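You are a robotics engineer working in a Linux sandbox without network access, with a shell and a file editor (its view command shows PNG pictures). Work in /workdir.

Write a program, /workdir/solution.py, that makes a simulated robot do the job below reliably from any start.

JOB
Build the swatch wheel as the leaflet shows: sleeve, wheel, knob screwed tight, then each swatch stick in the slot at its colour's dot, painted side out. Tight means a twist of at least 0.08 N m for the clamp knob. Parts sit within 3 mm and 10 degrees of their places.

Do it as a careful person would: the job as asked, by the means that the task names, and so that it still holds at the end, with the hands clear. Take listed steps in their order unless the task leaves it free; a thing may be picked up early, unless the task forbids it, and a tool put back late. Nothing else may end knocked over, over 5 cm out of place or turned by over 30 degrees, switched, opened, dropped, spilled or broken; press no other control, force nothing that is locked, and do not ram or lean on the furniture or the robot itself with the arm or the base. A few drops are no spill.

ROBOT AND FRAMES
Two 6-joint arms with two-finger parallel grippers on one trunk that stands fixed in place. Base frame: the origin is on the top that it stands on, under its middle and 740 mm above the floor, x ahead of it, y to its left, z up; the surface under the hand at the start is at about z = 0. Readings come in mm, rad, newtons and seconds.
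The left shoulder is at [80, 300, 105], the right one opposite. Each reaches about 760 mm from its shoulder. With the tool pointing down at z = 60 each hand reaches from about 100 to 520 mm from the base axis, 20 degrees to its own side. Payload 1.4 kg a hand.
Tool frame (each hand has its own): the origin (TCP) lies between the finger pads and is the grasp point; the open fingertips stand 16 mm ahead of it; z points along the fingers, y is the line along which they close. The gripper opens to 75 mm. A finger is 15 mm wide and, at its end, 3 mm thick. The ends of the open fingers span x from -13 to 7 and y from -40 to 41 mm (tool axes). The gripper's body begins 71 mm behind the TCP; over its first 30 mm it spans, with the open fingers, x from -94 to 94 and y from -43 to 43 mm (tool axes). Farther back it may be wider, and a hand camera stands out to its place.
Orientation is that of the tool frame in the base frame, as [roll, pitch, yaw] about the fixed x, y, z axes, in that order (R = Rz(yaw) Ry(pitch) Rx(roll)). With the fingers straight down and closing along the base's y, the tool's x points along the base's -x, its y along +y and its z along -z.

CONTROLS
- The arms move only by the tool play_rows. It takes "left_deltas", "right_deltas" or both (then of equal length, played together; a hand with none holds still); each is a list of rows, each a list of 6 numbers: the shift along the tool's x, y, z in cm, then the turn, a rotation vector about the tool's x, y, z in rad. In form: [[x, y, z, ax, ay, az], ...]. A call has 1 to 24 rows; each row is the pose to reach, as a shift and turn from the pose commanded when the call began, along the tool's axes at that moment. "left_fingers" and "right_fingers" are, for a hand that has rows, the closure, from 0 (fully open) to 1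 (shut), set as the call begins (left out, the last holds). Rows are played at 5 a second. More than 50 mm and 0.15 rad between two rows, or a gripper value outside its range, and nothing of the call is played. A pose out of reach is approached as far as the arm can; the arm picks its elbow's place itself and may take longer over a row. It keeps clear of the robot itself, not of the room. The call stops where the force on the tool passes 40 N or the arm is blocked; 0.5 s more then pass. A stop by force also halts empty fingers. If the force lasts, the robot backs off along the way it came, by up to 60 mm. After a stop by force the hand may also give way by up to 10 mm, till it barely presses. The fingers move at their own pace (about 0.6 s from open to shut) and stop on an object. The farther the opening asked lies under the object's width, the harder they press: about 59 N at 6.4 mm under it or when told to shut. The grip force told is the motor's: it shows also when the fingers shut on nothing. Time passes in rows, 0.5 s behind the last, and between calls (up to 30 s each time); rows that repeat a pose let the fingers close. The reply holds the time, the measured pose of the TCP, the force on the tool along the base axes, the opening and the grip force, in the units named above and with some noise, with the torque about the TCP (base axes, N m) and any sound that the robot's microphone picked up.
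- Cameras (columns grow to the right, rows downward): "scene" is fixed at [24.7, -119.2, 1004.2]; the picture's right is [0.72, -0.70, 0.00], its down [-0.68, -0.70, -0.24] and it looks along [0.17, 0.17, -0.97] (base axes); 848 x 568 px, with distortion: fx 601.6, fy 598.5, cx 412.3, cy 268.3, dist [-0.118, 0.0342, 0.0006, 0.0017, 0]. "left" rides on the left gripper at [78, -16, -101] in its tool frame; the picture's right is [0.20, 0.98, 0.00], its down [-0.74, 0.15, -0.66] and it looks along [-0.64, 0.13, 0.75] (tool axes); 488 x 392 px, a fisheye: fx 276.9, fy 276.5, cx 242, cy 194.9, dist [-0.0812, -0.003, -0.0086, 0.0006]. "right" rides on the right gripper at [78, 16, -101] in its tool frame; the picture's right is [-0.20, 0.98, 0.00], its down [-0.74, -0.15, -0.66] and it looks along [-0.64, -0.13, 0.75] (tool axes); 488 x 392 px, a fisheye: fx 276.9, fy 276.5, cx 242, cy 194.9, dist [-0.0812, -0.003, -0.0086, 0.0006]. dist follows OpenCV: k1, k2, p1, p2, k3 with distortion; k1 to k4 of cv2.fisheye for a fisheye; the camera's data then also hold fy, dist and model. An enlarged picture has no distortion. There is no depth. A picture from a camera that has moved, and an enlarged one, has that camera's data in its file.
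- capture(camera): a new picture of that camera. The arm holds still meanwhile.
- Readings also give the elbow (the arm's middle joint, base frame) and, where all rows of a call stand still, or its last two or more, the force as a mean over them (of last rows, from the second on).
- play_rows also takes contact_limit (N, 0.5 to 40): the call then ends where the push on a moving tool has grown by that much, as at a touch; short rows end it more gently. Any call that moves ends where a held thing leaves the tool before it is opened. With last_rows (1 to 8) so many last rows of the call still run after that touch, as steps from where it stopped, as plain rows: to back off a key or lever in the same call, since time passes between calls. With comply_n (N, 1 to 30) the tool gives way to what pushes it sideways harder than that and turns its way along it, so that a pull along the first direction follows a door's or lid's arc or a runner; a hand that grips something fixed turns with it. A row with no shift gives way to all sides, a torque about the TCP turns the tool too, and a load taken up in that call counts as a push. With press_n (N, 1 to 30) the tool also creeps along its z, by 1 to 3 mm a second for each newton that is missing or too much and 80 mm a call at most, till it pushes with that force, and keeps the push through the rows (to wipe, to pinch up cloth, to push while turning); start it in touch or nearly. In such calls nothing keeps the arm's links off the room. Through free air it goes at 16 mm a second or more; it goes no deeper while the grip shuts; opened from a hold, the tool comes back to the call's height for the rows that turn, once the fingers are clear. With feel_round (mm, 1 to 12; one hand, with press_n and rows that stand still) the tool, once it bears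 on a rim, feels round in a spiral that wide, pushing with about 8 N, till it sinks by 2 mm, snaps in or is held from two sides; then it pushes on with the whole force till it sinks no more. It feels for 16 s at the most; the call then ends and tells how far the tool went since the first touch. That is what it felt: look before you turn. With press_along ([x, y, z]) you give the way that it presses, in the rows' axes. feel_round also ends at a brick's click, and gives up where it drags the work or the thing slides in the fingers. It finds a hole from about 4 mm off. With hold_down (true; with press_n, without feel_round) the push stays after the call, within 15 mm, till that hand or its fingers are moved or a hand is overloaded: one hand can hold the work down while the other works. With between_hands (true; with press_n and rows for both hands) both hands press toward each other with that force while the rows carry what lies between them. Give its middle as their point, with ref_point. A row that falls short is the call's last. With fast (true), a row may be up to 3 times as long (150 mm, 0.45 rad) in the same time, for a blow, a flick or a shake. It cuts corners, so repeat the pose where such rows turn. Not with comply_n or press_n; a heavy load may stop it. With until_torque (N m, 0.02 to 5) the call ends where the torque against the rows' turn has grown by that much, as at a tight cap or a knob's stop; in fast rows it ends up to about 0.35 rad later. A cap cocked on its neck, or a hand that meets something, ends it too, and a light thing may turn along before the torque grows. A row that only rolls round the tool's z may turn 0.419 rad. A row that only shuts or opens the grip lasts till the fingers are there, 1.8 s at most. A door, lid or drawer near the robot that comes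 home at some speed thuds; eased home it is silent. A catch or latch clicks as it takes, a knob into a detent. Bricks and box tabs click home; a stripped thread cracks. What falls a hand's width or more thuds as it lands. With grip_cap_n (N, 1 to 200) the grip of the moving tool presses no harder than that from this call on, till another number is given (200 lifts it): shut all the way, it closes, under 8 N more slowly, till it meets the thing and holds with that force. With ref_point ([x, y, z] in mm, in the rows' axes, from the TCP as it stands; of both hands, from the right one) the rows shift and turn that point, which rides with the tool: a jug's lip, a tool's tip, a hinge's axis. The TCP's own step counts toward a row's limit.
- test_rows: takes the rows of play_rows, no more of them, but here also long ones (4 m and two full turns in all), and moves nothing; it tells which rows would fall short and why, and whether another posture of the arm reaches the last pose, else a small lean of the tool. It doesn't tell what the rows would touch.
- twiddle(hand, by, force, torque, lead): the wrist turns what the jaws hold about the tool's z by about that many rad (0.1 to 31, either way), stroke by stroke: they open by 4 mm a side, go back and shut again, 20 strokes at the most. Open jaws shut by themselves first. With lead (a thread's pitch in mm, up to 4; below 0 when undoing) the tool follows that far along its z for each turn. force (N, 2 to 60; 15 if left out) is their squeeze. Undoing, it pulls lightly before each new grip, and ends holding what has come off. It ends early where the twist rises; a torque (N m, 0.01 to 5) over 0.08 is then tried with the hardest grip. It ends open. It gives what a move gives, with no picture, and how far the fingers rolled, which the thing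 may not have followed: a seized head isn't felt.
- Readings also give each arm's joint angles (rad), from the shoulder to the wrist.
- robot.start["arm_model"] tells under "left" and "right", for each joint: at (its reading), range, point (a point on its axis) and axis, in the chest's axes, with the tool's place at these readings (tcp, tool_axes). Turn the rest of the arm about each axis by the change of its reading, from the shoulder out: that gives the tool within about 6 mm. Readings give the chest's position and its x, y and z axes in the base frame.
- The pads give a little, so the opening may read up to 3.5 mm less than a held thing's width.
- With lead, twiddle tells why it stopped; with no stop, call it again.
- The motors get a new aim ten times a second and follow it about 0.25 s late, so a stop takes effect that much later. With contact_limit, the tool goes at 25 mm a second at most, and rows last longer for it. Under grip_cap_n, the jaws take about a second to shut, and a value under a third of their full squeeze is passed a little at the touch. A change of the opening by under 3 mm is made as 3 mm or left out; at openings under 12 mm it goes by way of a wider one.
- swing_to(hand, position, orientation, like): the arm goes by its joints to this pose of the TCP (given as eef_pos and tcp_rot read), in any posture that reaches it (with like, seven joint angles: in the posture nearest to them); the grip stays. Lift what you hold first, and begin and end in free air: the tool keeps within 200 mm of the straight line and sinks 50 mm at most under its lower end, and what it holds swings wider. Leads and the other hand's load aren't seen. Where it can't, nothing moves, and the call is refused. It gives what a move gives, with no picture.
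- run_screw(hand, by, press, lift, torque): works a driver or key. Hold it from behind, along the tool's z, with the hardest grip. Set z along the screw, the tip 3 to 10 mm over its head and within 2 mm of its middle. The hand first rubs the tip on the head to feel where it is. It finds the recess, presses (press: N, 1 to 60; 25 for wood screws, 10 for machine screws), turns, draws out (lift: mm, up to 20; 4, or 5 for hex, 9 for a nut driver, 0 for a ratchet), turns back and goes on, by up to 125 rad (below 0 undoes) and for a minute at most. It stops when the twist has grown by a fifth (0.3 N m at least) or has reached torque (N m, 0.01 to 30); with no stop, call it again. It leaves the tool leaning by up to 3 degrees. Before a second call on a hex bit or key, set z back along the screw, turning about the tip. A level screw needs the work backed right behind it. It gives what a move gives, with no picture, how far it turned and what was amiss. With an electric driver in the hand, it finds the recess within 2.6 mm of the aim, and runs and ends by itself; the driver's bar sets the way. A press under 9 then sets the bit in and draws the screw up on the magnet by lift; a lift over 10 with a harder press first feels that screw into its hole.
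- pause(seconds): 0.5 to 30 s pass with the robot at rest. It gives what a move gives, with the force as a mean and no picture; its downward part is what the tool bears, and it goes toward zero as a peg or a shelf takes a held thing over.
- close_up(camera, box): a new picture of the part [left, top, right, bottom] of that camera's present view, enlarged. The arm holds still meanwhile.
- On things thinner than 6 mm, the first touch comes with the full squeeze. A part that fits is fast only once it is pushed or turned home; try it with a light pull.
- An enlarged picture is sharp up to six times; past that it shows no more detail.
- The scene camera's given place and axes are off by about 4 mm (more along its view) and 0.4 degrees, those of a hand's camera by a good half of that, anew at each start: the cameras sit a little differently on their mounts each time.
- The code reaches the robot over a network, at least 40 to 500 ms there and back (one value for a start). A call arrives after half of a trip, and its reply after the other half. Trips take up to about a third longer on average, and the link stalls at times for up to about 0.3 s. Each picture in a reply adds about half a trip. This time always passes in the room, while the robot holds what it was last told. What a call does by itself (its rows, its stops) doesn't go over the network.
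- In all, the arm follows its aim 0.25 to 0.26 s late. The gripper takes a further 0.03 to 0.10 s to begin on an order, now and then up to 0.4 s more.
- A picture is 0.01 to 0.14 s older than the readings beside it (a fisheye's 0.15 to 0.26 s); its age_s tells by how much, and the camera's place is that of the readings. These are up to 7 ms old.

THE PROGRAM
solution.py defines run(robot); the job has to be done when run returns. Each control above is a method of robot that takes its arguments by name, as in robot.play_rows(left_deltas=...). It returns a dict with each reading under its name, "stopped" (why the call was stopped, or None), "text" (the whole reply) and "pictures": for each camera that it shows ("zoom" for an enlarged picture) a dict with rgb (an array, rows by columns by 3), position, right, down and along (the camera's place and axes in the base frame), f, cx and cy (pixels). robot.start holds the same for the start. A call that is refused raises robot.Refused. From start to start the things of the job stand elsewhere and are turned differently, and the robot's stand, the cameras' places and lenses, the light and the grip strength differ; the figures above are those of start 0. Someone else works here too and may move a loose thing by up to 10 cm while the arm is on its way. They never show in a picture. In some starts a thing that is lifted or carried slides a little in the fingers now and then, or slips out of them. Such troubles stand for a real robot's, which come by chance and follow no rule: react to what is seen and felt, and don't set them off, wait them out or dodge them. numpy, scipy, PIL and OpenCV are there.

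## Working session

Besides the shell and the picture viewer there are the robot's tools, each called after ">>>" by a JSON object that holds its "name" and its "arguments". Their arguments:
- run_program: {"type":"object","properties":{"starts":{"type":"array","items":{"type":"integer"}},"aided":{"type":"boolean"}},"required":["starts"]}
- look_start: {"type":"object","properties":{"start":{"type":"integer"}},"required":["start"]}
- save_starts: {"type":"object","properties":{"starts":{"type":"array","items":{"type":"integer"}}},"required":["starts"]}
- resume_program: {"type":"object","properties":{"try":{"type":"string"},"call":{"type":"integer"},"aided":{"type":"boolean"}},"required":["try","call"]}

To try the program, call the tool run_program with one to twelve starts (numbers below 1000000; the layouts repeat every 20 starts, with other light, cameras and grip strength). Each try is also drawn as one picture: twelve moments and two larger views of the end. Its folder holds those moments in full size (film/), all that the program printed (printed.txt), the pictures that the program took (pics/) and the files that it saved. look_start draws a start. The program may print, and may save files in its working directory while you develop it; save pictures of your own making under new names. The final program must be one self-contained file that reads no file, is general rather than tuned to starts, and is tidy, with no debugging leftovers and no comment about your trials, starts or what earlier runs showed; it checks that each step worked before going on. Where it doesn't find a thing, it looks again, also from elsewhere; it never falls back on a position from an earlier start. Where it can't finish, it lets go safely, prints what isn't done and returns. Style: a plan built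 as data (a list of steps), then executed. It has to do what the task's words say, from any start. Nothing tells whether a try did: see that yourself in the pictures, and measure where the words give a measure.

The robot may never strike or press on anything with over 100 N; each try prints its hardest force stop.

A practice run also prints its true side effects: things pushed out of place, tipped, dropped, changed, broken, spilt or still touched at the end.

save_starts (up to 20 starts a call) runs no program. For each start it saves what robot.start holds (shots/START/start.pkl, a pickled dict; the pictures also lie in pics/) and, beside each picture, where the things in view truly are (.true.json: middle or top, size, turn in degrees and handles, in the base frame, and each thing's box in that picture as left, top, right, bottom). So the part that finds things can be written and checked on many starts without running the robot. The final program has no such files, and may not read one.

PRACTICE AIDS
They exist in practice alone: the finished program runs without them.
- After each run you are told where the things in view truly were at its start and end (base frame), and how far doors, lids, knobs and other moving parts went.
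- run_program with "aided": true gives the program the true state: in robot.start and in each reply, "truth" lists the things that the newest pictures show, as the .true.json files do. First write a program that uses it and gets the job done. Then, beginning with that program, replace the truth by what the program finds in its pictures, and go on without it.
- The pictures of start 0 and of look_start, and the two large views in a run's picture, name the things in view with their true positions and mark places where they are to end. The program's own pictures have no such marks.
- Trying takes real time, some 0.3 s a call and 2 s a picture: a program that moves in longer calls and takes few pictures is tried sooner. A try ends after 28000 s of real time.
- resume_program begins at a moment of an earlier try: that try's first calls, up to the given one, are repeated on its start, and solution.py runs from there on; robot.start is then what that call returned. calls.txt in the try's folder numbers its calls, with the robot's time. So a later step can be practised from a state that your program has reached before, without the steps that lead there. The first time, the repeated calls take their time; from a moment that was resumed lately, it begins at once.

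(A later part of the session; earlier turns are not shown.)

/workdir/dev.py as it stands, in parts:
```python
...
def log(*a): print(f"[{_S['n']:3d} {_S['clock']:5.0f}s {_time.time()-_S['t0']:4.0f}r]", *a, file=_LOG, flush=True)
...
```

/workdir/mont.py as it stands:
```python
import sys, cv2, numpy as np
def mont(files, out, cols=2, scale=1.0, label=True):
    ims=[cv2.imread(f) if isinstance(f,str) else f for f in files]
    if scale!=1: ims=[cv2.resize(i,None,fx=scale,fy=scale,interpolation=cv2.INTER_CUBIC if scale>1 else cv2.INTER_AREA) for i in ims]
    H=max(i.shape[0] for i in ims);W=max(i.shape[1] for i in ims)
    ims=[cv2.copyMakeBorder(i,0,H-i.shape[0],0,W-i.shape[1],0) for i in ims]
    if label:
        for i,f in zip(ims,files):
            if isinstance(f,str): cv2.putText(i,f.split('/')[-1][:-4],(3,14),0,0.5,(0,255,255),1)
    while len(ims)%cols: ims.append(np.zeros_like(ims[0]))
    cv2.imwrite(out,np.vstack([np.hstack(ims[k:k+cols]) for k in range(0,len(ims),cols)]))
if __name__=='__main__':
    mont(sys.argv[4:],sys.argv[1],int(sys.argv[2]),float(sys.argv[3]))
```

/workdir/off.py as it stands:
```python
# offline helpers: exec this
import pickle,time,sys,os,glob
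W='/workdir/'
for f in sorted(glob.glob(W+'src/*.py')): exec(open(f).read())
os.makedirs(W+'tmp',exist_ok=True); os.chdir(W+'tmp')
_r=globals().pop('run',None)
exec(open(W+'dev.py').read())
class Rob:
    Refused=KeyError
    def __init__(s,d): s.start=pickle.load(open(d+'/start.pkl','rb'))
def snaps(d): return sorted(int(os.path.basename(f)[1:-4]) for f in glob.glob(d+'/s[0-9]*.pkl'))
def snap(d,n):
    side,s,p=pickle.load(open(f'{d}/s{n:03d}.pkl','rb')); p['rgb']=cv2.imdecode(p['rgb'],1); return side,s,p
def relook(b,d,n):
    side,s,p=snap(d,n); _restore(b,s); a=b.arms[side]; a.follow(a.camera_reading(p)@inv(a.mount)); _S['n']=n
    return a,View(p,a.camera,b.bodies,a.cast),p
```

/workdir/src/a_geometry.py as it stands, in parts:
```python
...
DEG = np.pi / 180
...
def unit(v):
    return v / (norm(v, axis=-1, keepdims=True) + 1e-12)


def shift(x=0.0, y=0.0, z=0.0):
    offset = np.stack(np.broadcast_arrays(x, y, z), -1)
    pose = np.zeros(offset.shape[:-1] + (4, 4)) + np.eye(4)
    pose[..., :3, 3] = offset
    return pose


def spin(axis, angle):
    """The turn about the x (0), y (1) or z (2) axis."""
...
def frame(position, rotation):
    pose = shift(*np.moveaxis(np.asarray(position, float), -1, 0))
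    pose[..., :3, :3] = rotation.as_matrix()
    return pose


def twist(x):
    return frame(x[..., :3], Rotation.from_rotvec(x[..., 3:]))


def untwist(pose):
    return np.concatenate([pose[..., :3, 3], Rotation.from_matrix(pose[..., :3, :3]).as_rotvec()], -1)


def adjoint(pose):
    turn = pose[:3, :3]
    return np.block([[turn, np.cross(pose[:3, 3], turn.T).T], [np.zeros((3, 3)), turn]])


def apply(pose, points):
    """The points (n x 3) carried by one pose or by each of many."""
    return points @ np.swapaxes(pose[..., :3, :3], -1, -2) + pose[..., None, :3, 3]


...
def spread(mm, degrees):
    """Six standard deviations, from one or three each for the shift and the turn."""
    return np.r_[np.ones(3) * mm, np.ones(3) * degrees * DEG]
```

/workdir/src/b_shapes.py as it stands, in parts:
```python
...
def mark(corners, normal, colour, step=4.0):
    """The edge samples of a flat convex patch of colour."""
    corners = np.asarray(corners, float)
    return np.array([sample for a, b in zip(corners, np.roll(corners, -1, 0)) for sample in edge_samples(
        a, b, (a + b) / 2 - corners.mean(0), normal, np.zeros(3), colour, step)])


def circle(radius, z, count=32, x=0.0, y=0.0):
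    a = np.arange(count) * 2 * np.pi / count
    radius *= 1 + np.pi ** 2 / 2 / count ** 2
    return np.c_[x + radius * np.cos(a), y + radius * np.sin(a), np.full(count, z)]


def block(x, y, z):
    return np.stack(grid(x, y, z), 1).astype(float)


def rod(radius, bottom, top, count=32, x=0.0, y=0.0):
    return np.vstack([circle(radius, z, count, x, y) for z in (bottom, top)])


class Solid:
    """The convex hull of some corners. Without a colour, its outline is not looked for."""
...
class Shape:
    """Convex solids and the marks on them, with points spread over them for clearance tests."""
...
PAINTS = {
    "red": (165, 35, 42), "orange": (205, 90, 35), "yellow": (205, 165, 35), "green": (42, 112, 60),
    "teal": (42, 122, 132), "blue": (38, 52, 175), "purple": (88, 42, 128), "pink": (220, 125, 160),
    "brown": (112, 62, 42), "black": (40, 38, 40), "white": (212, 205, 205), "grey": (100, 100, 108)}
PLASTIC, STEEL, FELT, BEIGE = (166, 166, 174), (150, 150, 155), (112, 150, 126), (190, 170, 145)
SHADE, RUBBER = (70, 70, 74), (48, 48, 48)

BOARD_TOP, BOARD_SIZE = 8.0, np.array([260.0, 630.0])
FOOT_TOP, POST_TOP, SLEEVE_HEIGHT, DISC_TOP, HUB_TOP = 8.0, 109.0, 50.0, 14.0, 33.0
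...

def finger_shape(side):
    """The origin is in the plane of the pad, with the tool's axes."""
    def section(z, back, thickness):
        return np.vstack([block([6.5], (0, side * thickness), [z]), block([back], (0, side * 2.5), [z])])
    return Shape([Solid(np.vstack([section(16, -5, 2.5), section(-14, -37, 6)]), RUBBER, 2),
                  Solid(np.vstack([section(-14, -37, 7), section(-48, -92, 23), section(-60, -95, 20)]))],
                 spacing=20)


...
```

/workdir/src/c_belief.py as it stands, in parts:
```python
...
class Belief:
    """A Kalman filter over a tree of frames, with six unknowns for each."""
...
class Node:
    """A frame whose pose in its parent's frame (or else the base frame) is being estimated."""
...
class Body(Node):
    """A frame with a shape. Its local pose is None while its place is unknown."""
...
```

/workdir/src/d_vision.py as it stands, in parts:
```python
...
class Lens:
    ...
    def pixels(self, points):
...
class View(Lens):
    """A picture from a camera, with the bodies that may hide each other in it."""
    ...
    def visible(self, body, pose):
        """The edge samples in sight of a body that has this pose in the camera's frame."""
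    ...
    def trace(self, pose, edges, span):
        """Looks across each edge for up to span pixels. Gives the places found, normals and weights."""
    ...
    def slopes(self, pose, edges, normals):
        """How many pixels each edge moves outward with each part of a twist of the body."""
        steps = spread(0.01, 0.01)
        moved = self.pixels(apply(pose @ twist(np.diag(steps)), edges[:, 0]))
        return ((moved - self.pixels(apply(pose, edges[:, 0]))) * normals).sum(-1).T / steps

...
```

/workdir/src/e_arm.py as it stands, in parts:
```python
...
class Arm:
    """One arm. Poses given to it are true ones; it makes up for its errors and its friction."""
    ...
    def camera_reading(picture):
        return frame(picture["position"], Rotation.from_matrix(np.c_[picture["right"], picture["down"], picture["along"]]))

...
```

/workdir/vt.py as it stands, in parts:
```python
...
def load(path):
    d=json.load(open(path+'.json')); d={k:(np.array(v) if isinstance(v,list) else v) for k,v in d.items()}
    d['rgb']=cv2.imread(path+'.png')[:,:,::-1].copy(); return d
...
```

View /workdir/view/a.png

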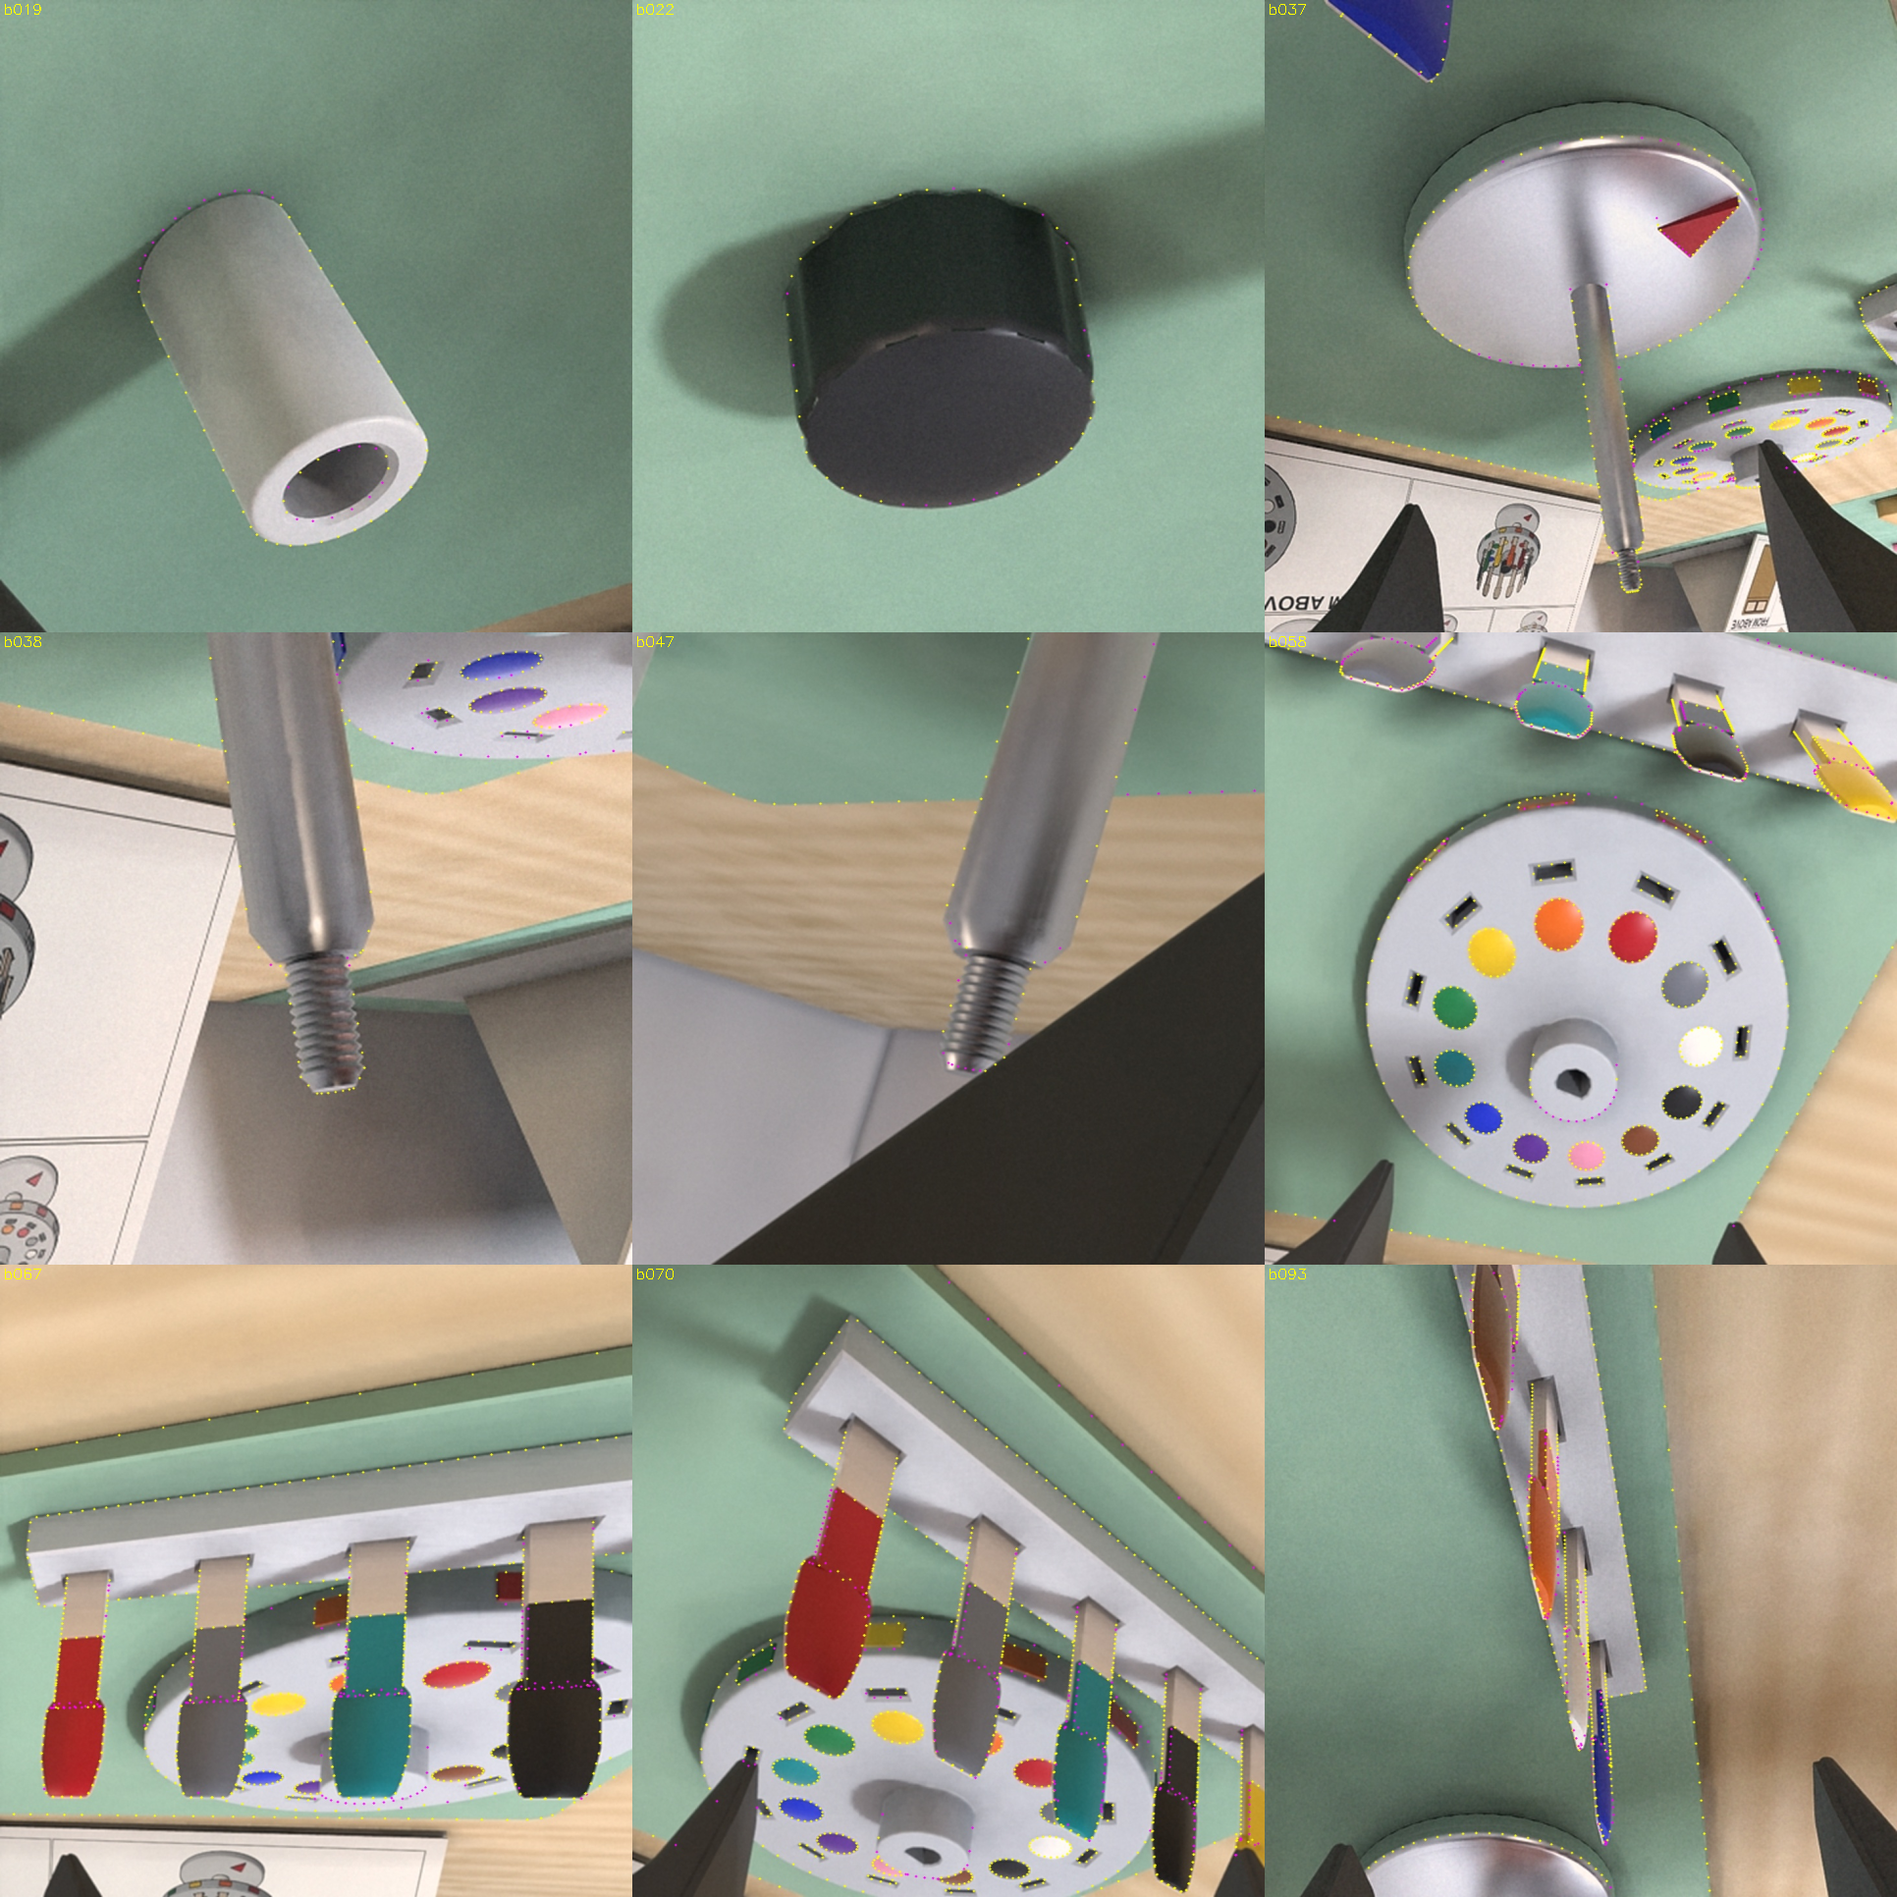

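```bash
cd /workdir; python3 - <<'EOF'
s=open('src/b_shapes.py').read()
a=s.index("BOARD_TOP, BOARD_SIZE"); b=s.index("def finger_shape")
s=s[:a]+'''BOARD_TOP, BOARD_SIZE = 8.0, np.array([257.6, 626.6])
FOOT_TOP, POST_TOP, SLEEVE_HEIGHT, DISC_TOP, HUB_TOP = 12.0, 108.7, 50.0, 14.0, 33.0
RACK_TOP, SLOT_FLOOR = 11.0, 2.0
RACK_SLOTS = shift(0, 34.0 * (np.arange(6) - 2.5))
WHEEL_SPOKES = spin(2, np.pi + np.arange(12) * 30 * DEG)
WHEEL_SLOTS = WHEEL_SPOKES @ shift(62.0, 0, SLOT_FLOOR)


def board_shape():
    corners = block(*np.outer(BOARD_SIZE / 2 - 9.6, [-1, 1]), [0])
    return Shape([Solid(np.vstack([rod(9.6, -BOARD_TOP, 0, 12, x, y) for x, y, _ in corners]), FELT, 10)])


def foot_shape():
    """The arrow points along -x; the flat of the post faces +x."""
    arrow = [(x, y, z) for x, y in ((-52, 0), (-32, 9), (-32, -9)) for z in (FOOT_TOP, 13.7)]
    post = np.vstack([rod(5.85, FOOT_TOP, 93.2, 24), circle(4.3, 96.3, 24)])
    post[:, 0] = np.minimum(post[:, 0], 4.1)
    return Shape([Solid(rod(54.6, 0, 9.5, 72), None, 8),
                  Solid(np.vstack([circle(54.6, 9.5, 72), circle(52, FOOT_TOP, 72)]), STEEL, 8),
                  Solid(arrow, PAINTS["red"], 2), Solid(post, STEEL),
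                  Solid(np.vstack([rod(2.9, 96.3, 107, 16), circle(1.8, POST_TOP, 16)]), STEEL, 3)], spacing=8)


def rack_shape():
    return Shape([Solid(block((-11.9, 11.9), (-100.2, 100.2), (0, RACK_TOP)), PLASTIC, 3)], spacing=12)


def wheel_shape():
    """The red dot lies toward -x, as the foot's arrow does."""
    label = np.array([(77.9, -8.1, 3.1), (77.9, 8.1, 3.1), (77.9, 8.1, 12.2), (77.9, -8.1, 12.2)])
    marks = []
    for spoke, paint in zip(WHEEL_SPOKES, PAINTS.values()):
        marks.append(mark(apply(spoke, circle(7.65, 14.6, 20, 47)), Z, paint))
        marks.append(mark(apply(spoke, label), unit(spoke[:3, 0] - 0.4 * Z), paint))
    return Shape([Solid(rod(77.5, 0, DISC_TOP, 60), PLASTIC, 14), Solid(rod(15.7, DISC_TOP, HUB_TOP), None, 8)],
                 marks, 10)


def sleeve_shape():
    return Shape([Solid(rod(10.9, 0, SLEEVE_HEIGHT), (185, 185, 185))])


def knob_shape():
    return Shape([Solid(np.vstack([rod(14.4, 0, 14.8), circle(12.8, 16), circle(6, 18)]), (35, 35, 38), 3)])


def stick_shape(paint):
    """The origin is at the tip, z runs to the head, and x leaves the painted side."""
    profile = [(48, 7.3), (49.7, 7.9), (62.5, 7.9), (71, 6.2), (73.4, 4.9)]
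    outline = np.array([(-1.4, side * half, z) for z, half in profile for side in (-1, 1)])
    rim, dome = outline + 0.3 * X, block([1.4], (-4.2, 4.2), (49, 66))
    stripe = [(1.4, -5.55, 29.3), (1.4, 5.55, 29.3), (1.4, 5.55, 48), (1.4, -5.55, 48)]
    shape = Shape([Solid(block((-1.4, 1.4), (-5.55, 5.55), (0, 48)), BEIGE, 1.5),
                   Solid(np.vstack([outline, rim]), BEIGE, 2.5), Solid(np.vstack([rim, dome]), paint, 2.5)],
                  [mark(stripe, X, paint, 2.5)], 5)
    _, y, z = shape.edges[:, 0].T
    shape.edges = shape.edges[(np.abs(z - 48.5) > 1) | (np.abs(y) > 6)]
    return shape


'''+s[b:]
open('src/b_shapes.py','w').write(s)
EOF
cat > baf.py <<'EOF'
exec(open('/workdir/off.py').read())
from scipy.spatial import cKDTree
D=dict(f0=6.0,f1=6.5,b0=-5,b1=-37,t0=2.5,t1=6,tb=2.5,y0=0,y1=0)
def mk(D,s):
    g=type('G',(),D)
    P=[(g.f0,g.y0,16),(g.f0,g.t0,16),(g.b0,g.y0,16),(g.b0,g.t0,16),(g.f1,g.y1,-14),(g.f1,g.t1,-14),(g.b1,g.y1,-14),(g.b1,g.tb,-14)]
    S=Shape([Solid(np.array(P)*(1,s,1),RUBBER,1.5),finger_shape(s).solids[1]]); S.edges=S.edges[S.edges[:,0,2]>-12]; return S
keys=list(D); G=[]
for k in range(20):
    st=pickle.load(open(W+f'shots/{k}/start.pkl','rb'))
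    for h in('left','right'):
        p=st['pictures'][h]; T=frame(st[h+'_eef_pos'],Rotation.from_euler('xyz',st[h+'_tcp_rot']))
        G.append((Node(Belief(),None,inv(T)@Arm.camera_reading(p)),[(p,75.0)],h))
L=pickle.load(open(W+'runs/007_start14/log.pkl','rb'))
for i,h in((28,'left'),(29,'right')):
    G[i][1].extend((list(r['pictures'].values())[0],last[h+'_width']) for name,k,r,last in L if name=='close_up' and k['camera']==h and last[h+'_width']>10)
for c,_,_ in G: c.T0=c.local.copy()
spans=(3,3,2,2,1.5,1,1,.8,.8)
for it,sm in enumerate(spans):
    sh={s:mk(D,s) for s in(-1,1)}; fl={}
    for s in(-1,1):
        base=sh[s].edges; F=[]
        for k in keys:
            e=mk({**D,k:D[k]+.004},s).edges; d,i=cKDTree(e[:,0]).query(base[:,0]); F.append((e[i,0]-base[:,0])/.004*(d<.02)[:,None])
        fl[s]=(cKDTree(base[:,0]),np.stack(F,1))
    n=len(keys); N=n+6*len(G); H=np.zeros((N,N)); g=np.zeros(N); H[range(n),range(n)]=2; ok=[]
    for j,(c,pics,h) in enumerate(G):
        o=n+6*j; sd=spread(2,.25); H[range(o,o+6),range(o,o+6)]+=1/sd**2; g[o:o+6]+=untwist(inv(c.T0)@c.local)/sd**2
        for q,(p,w_) in enumerate(pics):
            v=View(p,c,[],np.ones(3))
            for s in(-1,1):
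                t=Body(Belief(),'f',sh[s],None,shift(0,s*w_/2)); T=inv(c.pose)@t.pose; E=v.visible(t,T)
                if len(E)<5: continue
                sc=v.focal[0]/135; span=np.clip(sm*sc,2,14); f,nr,w=v.trace(T,E,span); px=v.pixels(apply(T,E[:,0])); r=((px-f)*nr).sum(1); Js=v.slopes(T,E,nr)
                tree,F=fl[s]; J=np.c_[(F[tree.query(E[:,0])[1]]*Js[:,None,:3]).sum(-1),-Js@adjoint(inv(T))]; idx=np.r_[0:n,o:o+6]
                ww=w/(1+(r/(span*.4))**2)**2/max(.5,.2*sc)**2*.3; H[np.ix_(idx,idx)]+=J.T@(J*ww[:,None]); g[idx]+=J.T@(ww*r); ok.append(w*(abs(r)<max(1,.3*sc)))
                for u in px: cv2.circle(v.im,tuple(np.round(((u+.5)*2-.5)*8).astype(int)),10,(0,255,255),-1,cv2.LINE_AA,3)
            if q and it==len(spans)-1: cv2.imwrite(f'f{j}_{q}.jpg',v.im)
            v.im=None
    dx=-np.linalg.solve(H,g)
    for i,k in enumerate(keys): D[k]+=float(dx[i])
    for j,(c,_,_) in enumerate(G): c.local=c.local@twist(dx[n+6*j:n+6*j+6])
    print(round(np.concatenate(ok).mean(),2),' '.join(f'{k}={v:.2f}' for k,v in D.items()))
M=np.array([(c.local-c.T0)[:3,3] for c,_,_ in G]); print(M[::2].mean(0),M[1::2].mean(0),M.std(0), 'start5',M[10],M[11],'start12',M[24],M[25])
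EOF
python3 baf.py; grep -h errors runs/009*/log.txt | cut -c18-; python3 mont.py view/a.png 3 0.5 tmp/f2*.jpg
```

```text
0.2 f0=5.69 f1=6.08 b0=-5.81 b1=-33.94 t0=2.64 t1=7.59 tb=2.50 y0=-0.09 y1=0.65
0.82 f0=5.71 f1=5.87 b0=-6.10 b1=-32.32 t0=2.77 t1=8.05 tb=2.50 y0=-0.04 y1=0.66
0.92 f0=5.84 f1=5.97 b0=-6.03 b1=-31.90 t0=2.78 t1=8.11 tb=2.50 y0=-0.03 y1=0.62
0.94 f0=5.93 f1=6.06 b0=-5.94 b1=-31.70 t0=2.78 t1=8.12 tb=2.50 y0=-0.02 y1=0.60
0.94 f0=5.98 f1=6.12 b0=-5.88 b1=-31.62 t0=2.79 t1=8.12 tb=2.50 y0=-0.01 y1=0.61
0.95 f0=6.01 f1=6.16 b0=-5.86 b1=-31.54 t0=2.80 t1=8.11 tb=2.50 y0=0.00 y1=0.61
0.95 f0=6.03 f1=6.19 b0=-5.84 b1=-31.48 t0=2.81 t1=8.11 tb=2.50 y0=0.01 y1=0.61
0.95 f0=6.05 f1=6.23 b0=-5.82 b1=-31.42 t0=2.82 t1=8.10 tb=2.50 y0=0.02 y1=0.61
0.95 f0=6.07 f1=6.26 b0=-5.80 b1=-31.39 t0=2.82 t1=8.10 tb=2.50 y0=0.03 y1=0.61
[0.75 0.4  0.1 ] [-0.79  0.42  0.95] [1.71 1.24 2.19] start5 [1.54 1.28 1.62] [-0.35  1.85 -0.04] start12 [ 0.63  1.   -1.95] [-2.8   0.98  2.94]
] left errors [-0.44 -0.4   0.08 -0.39 -0.83 -5.34] mount [ 0.6   0.43 -3.23  0.28  0.2   0.08] base [ 3.69 -3.9   0.81  0.22 -0.55 -0.44]
] right errors [-0.5  -0.03 -0.8   0.03 -0.17  7.19] mount [ 0.53 -0.84  2.39  0.18  0.11  0.11] base [-8.18 -7.42  0.14 -0.4  -0.78 -0.5 ]
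] left errors [ 0.03 -0.1  -0.22  2.47 -1.24  2.09] mount [ 1.22 -1.69 -0.98  0.12  0.21  0.28] base [  7.19 -10.29  -0.21  -0.08  -0.2    0.03]
] right errors [ 0.04 -0.25 -0.91 -0.83 -0.27  0.51] mount [ 2.57 -0.33 -5.07  0.07  0.09 -0.13] base [-3.93 -7.38 -4.65 -0.31 -0.81  0.03]
```

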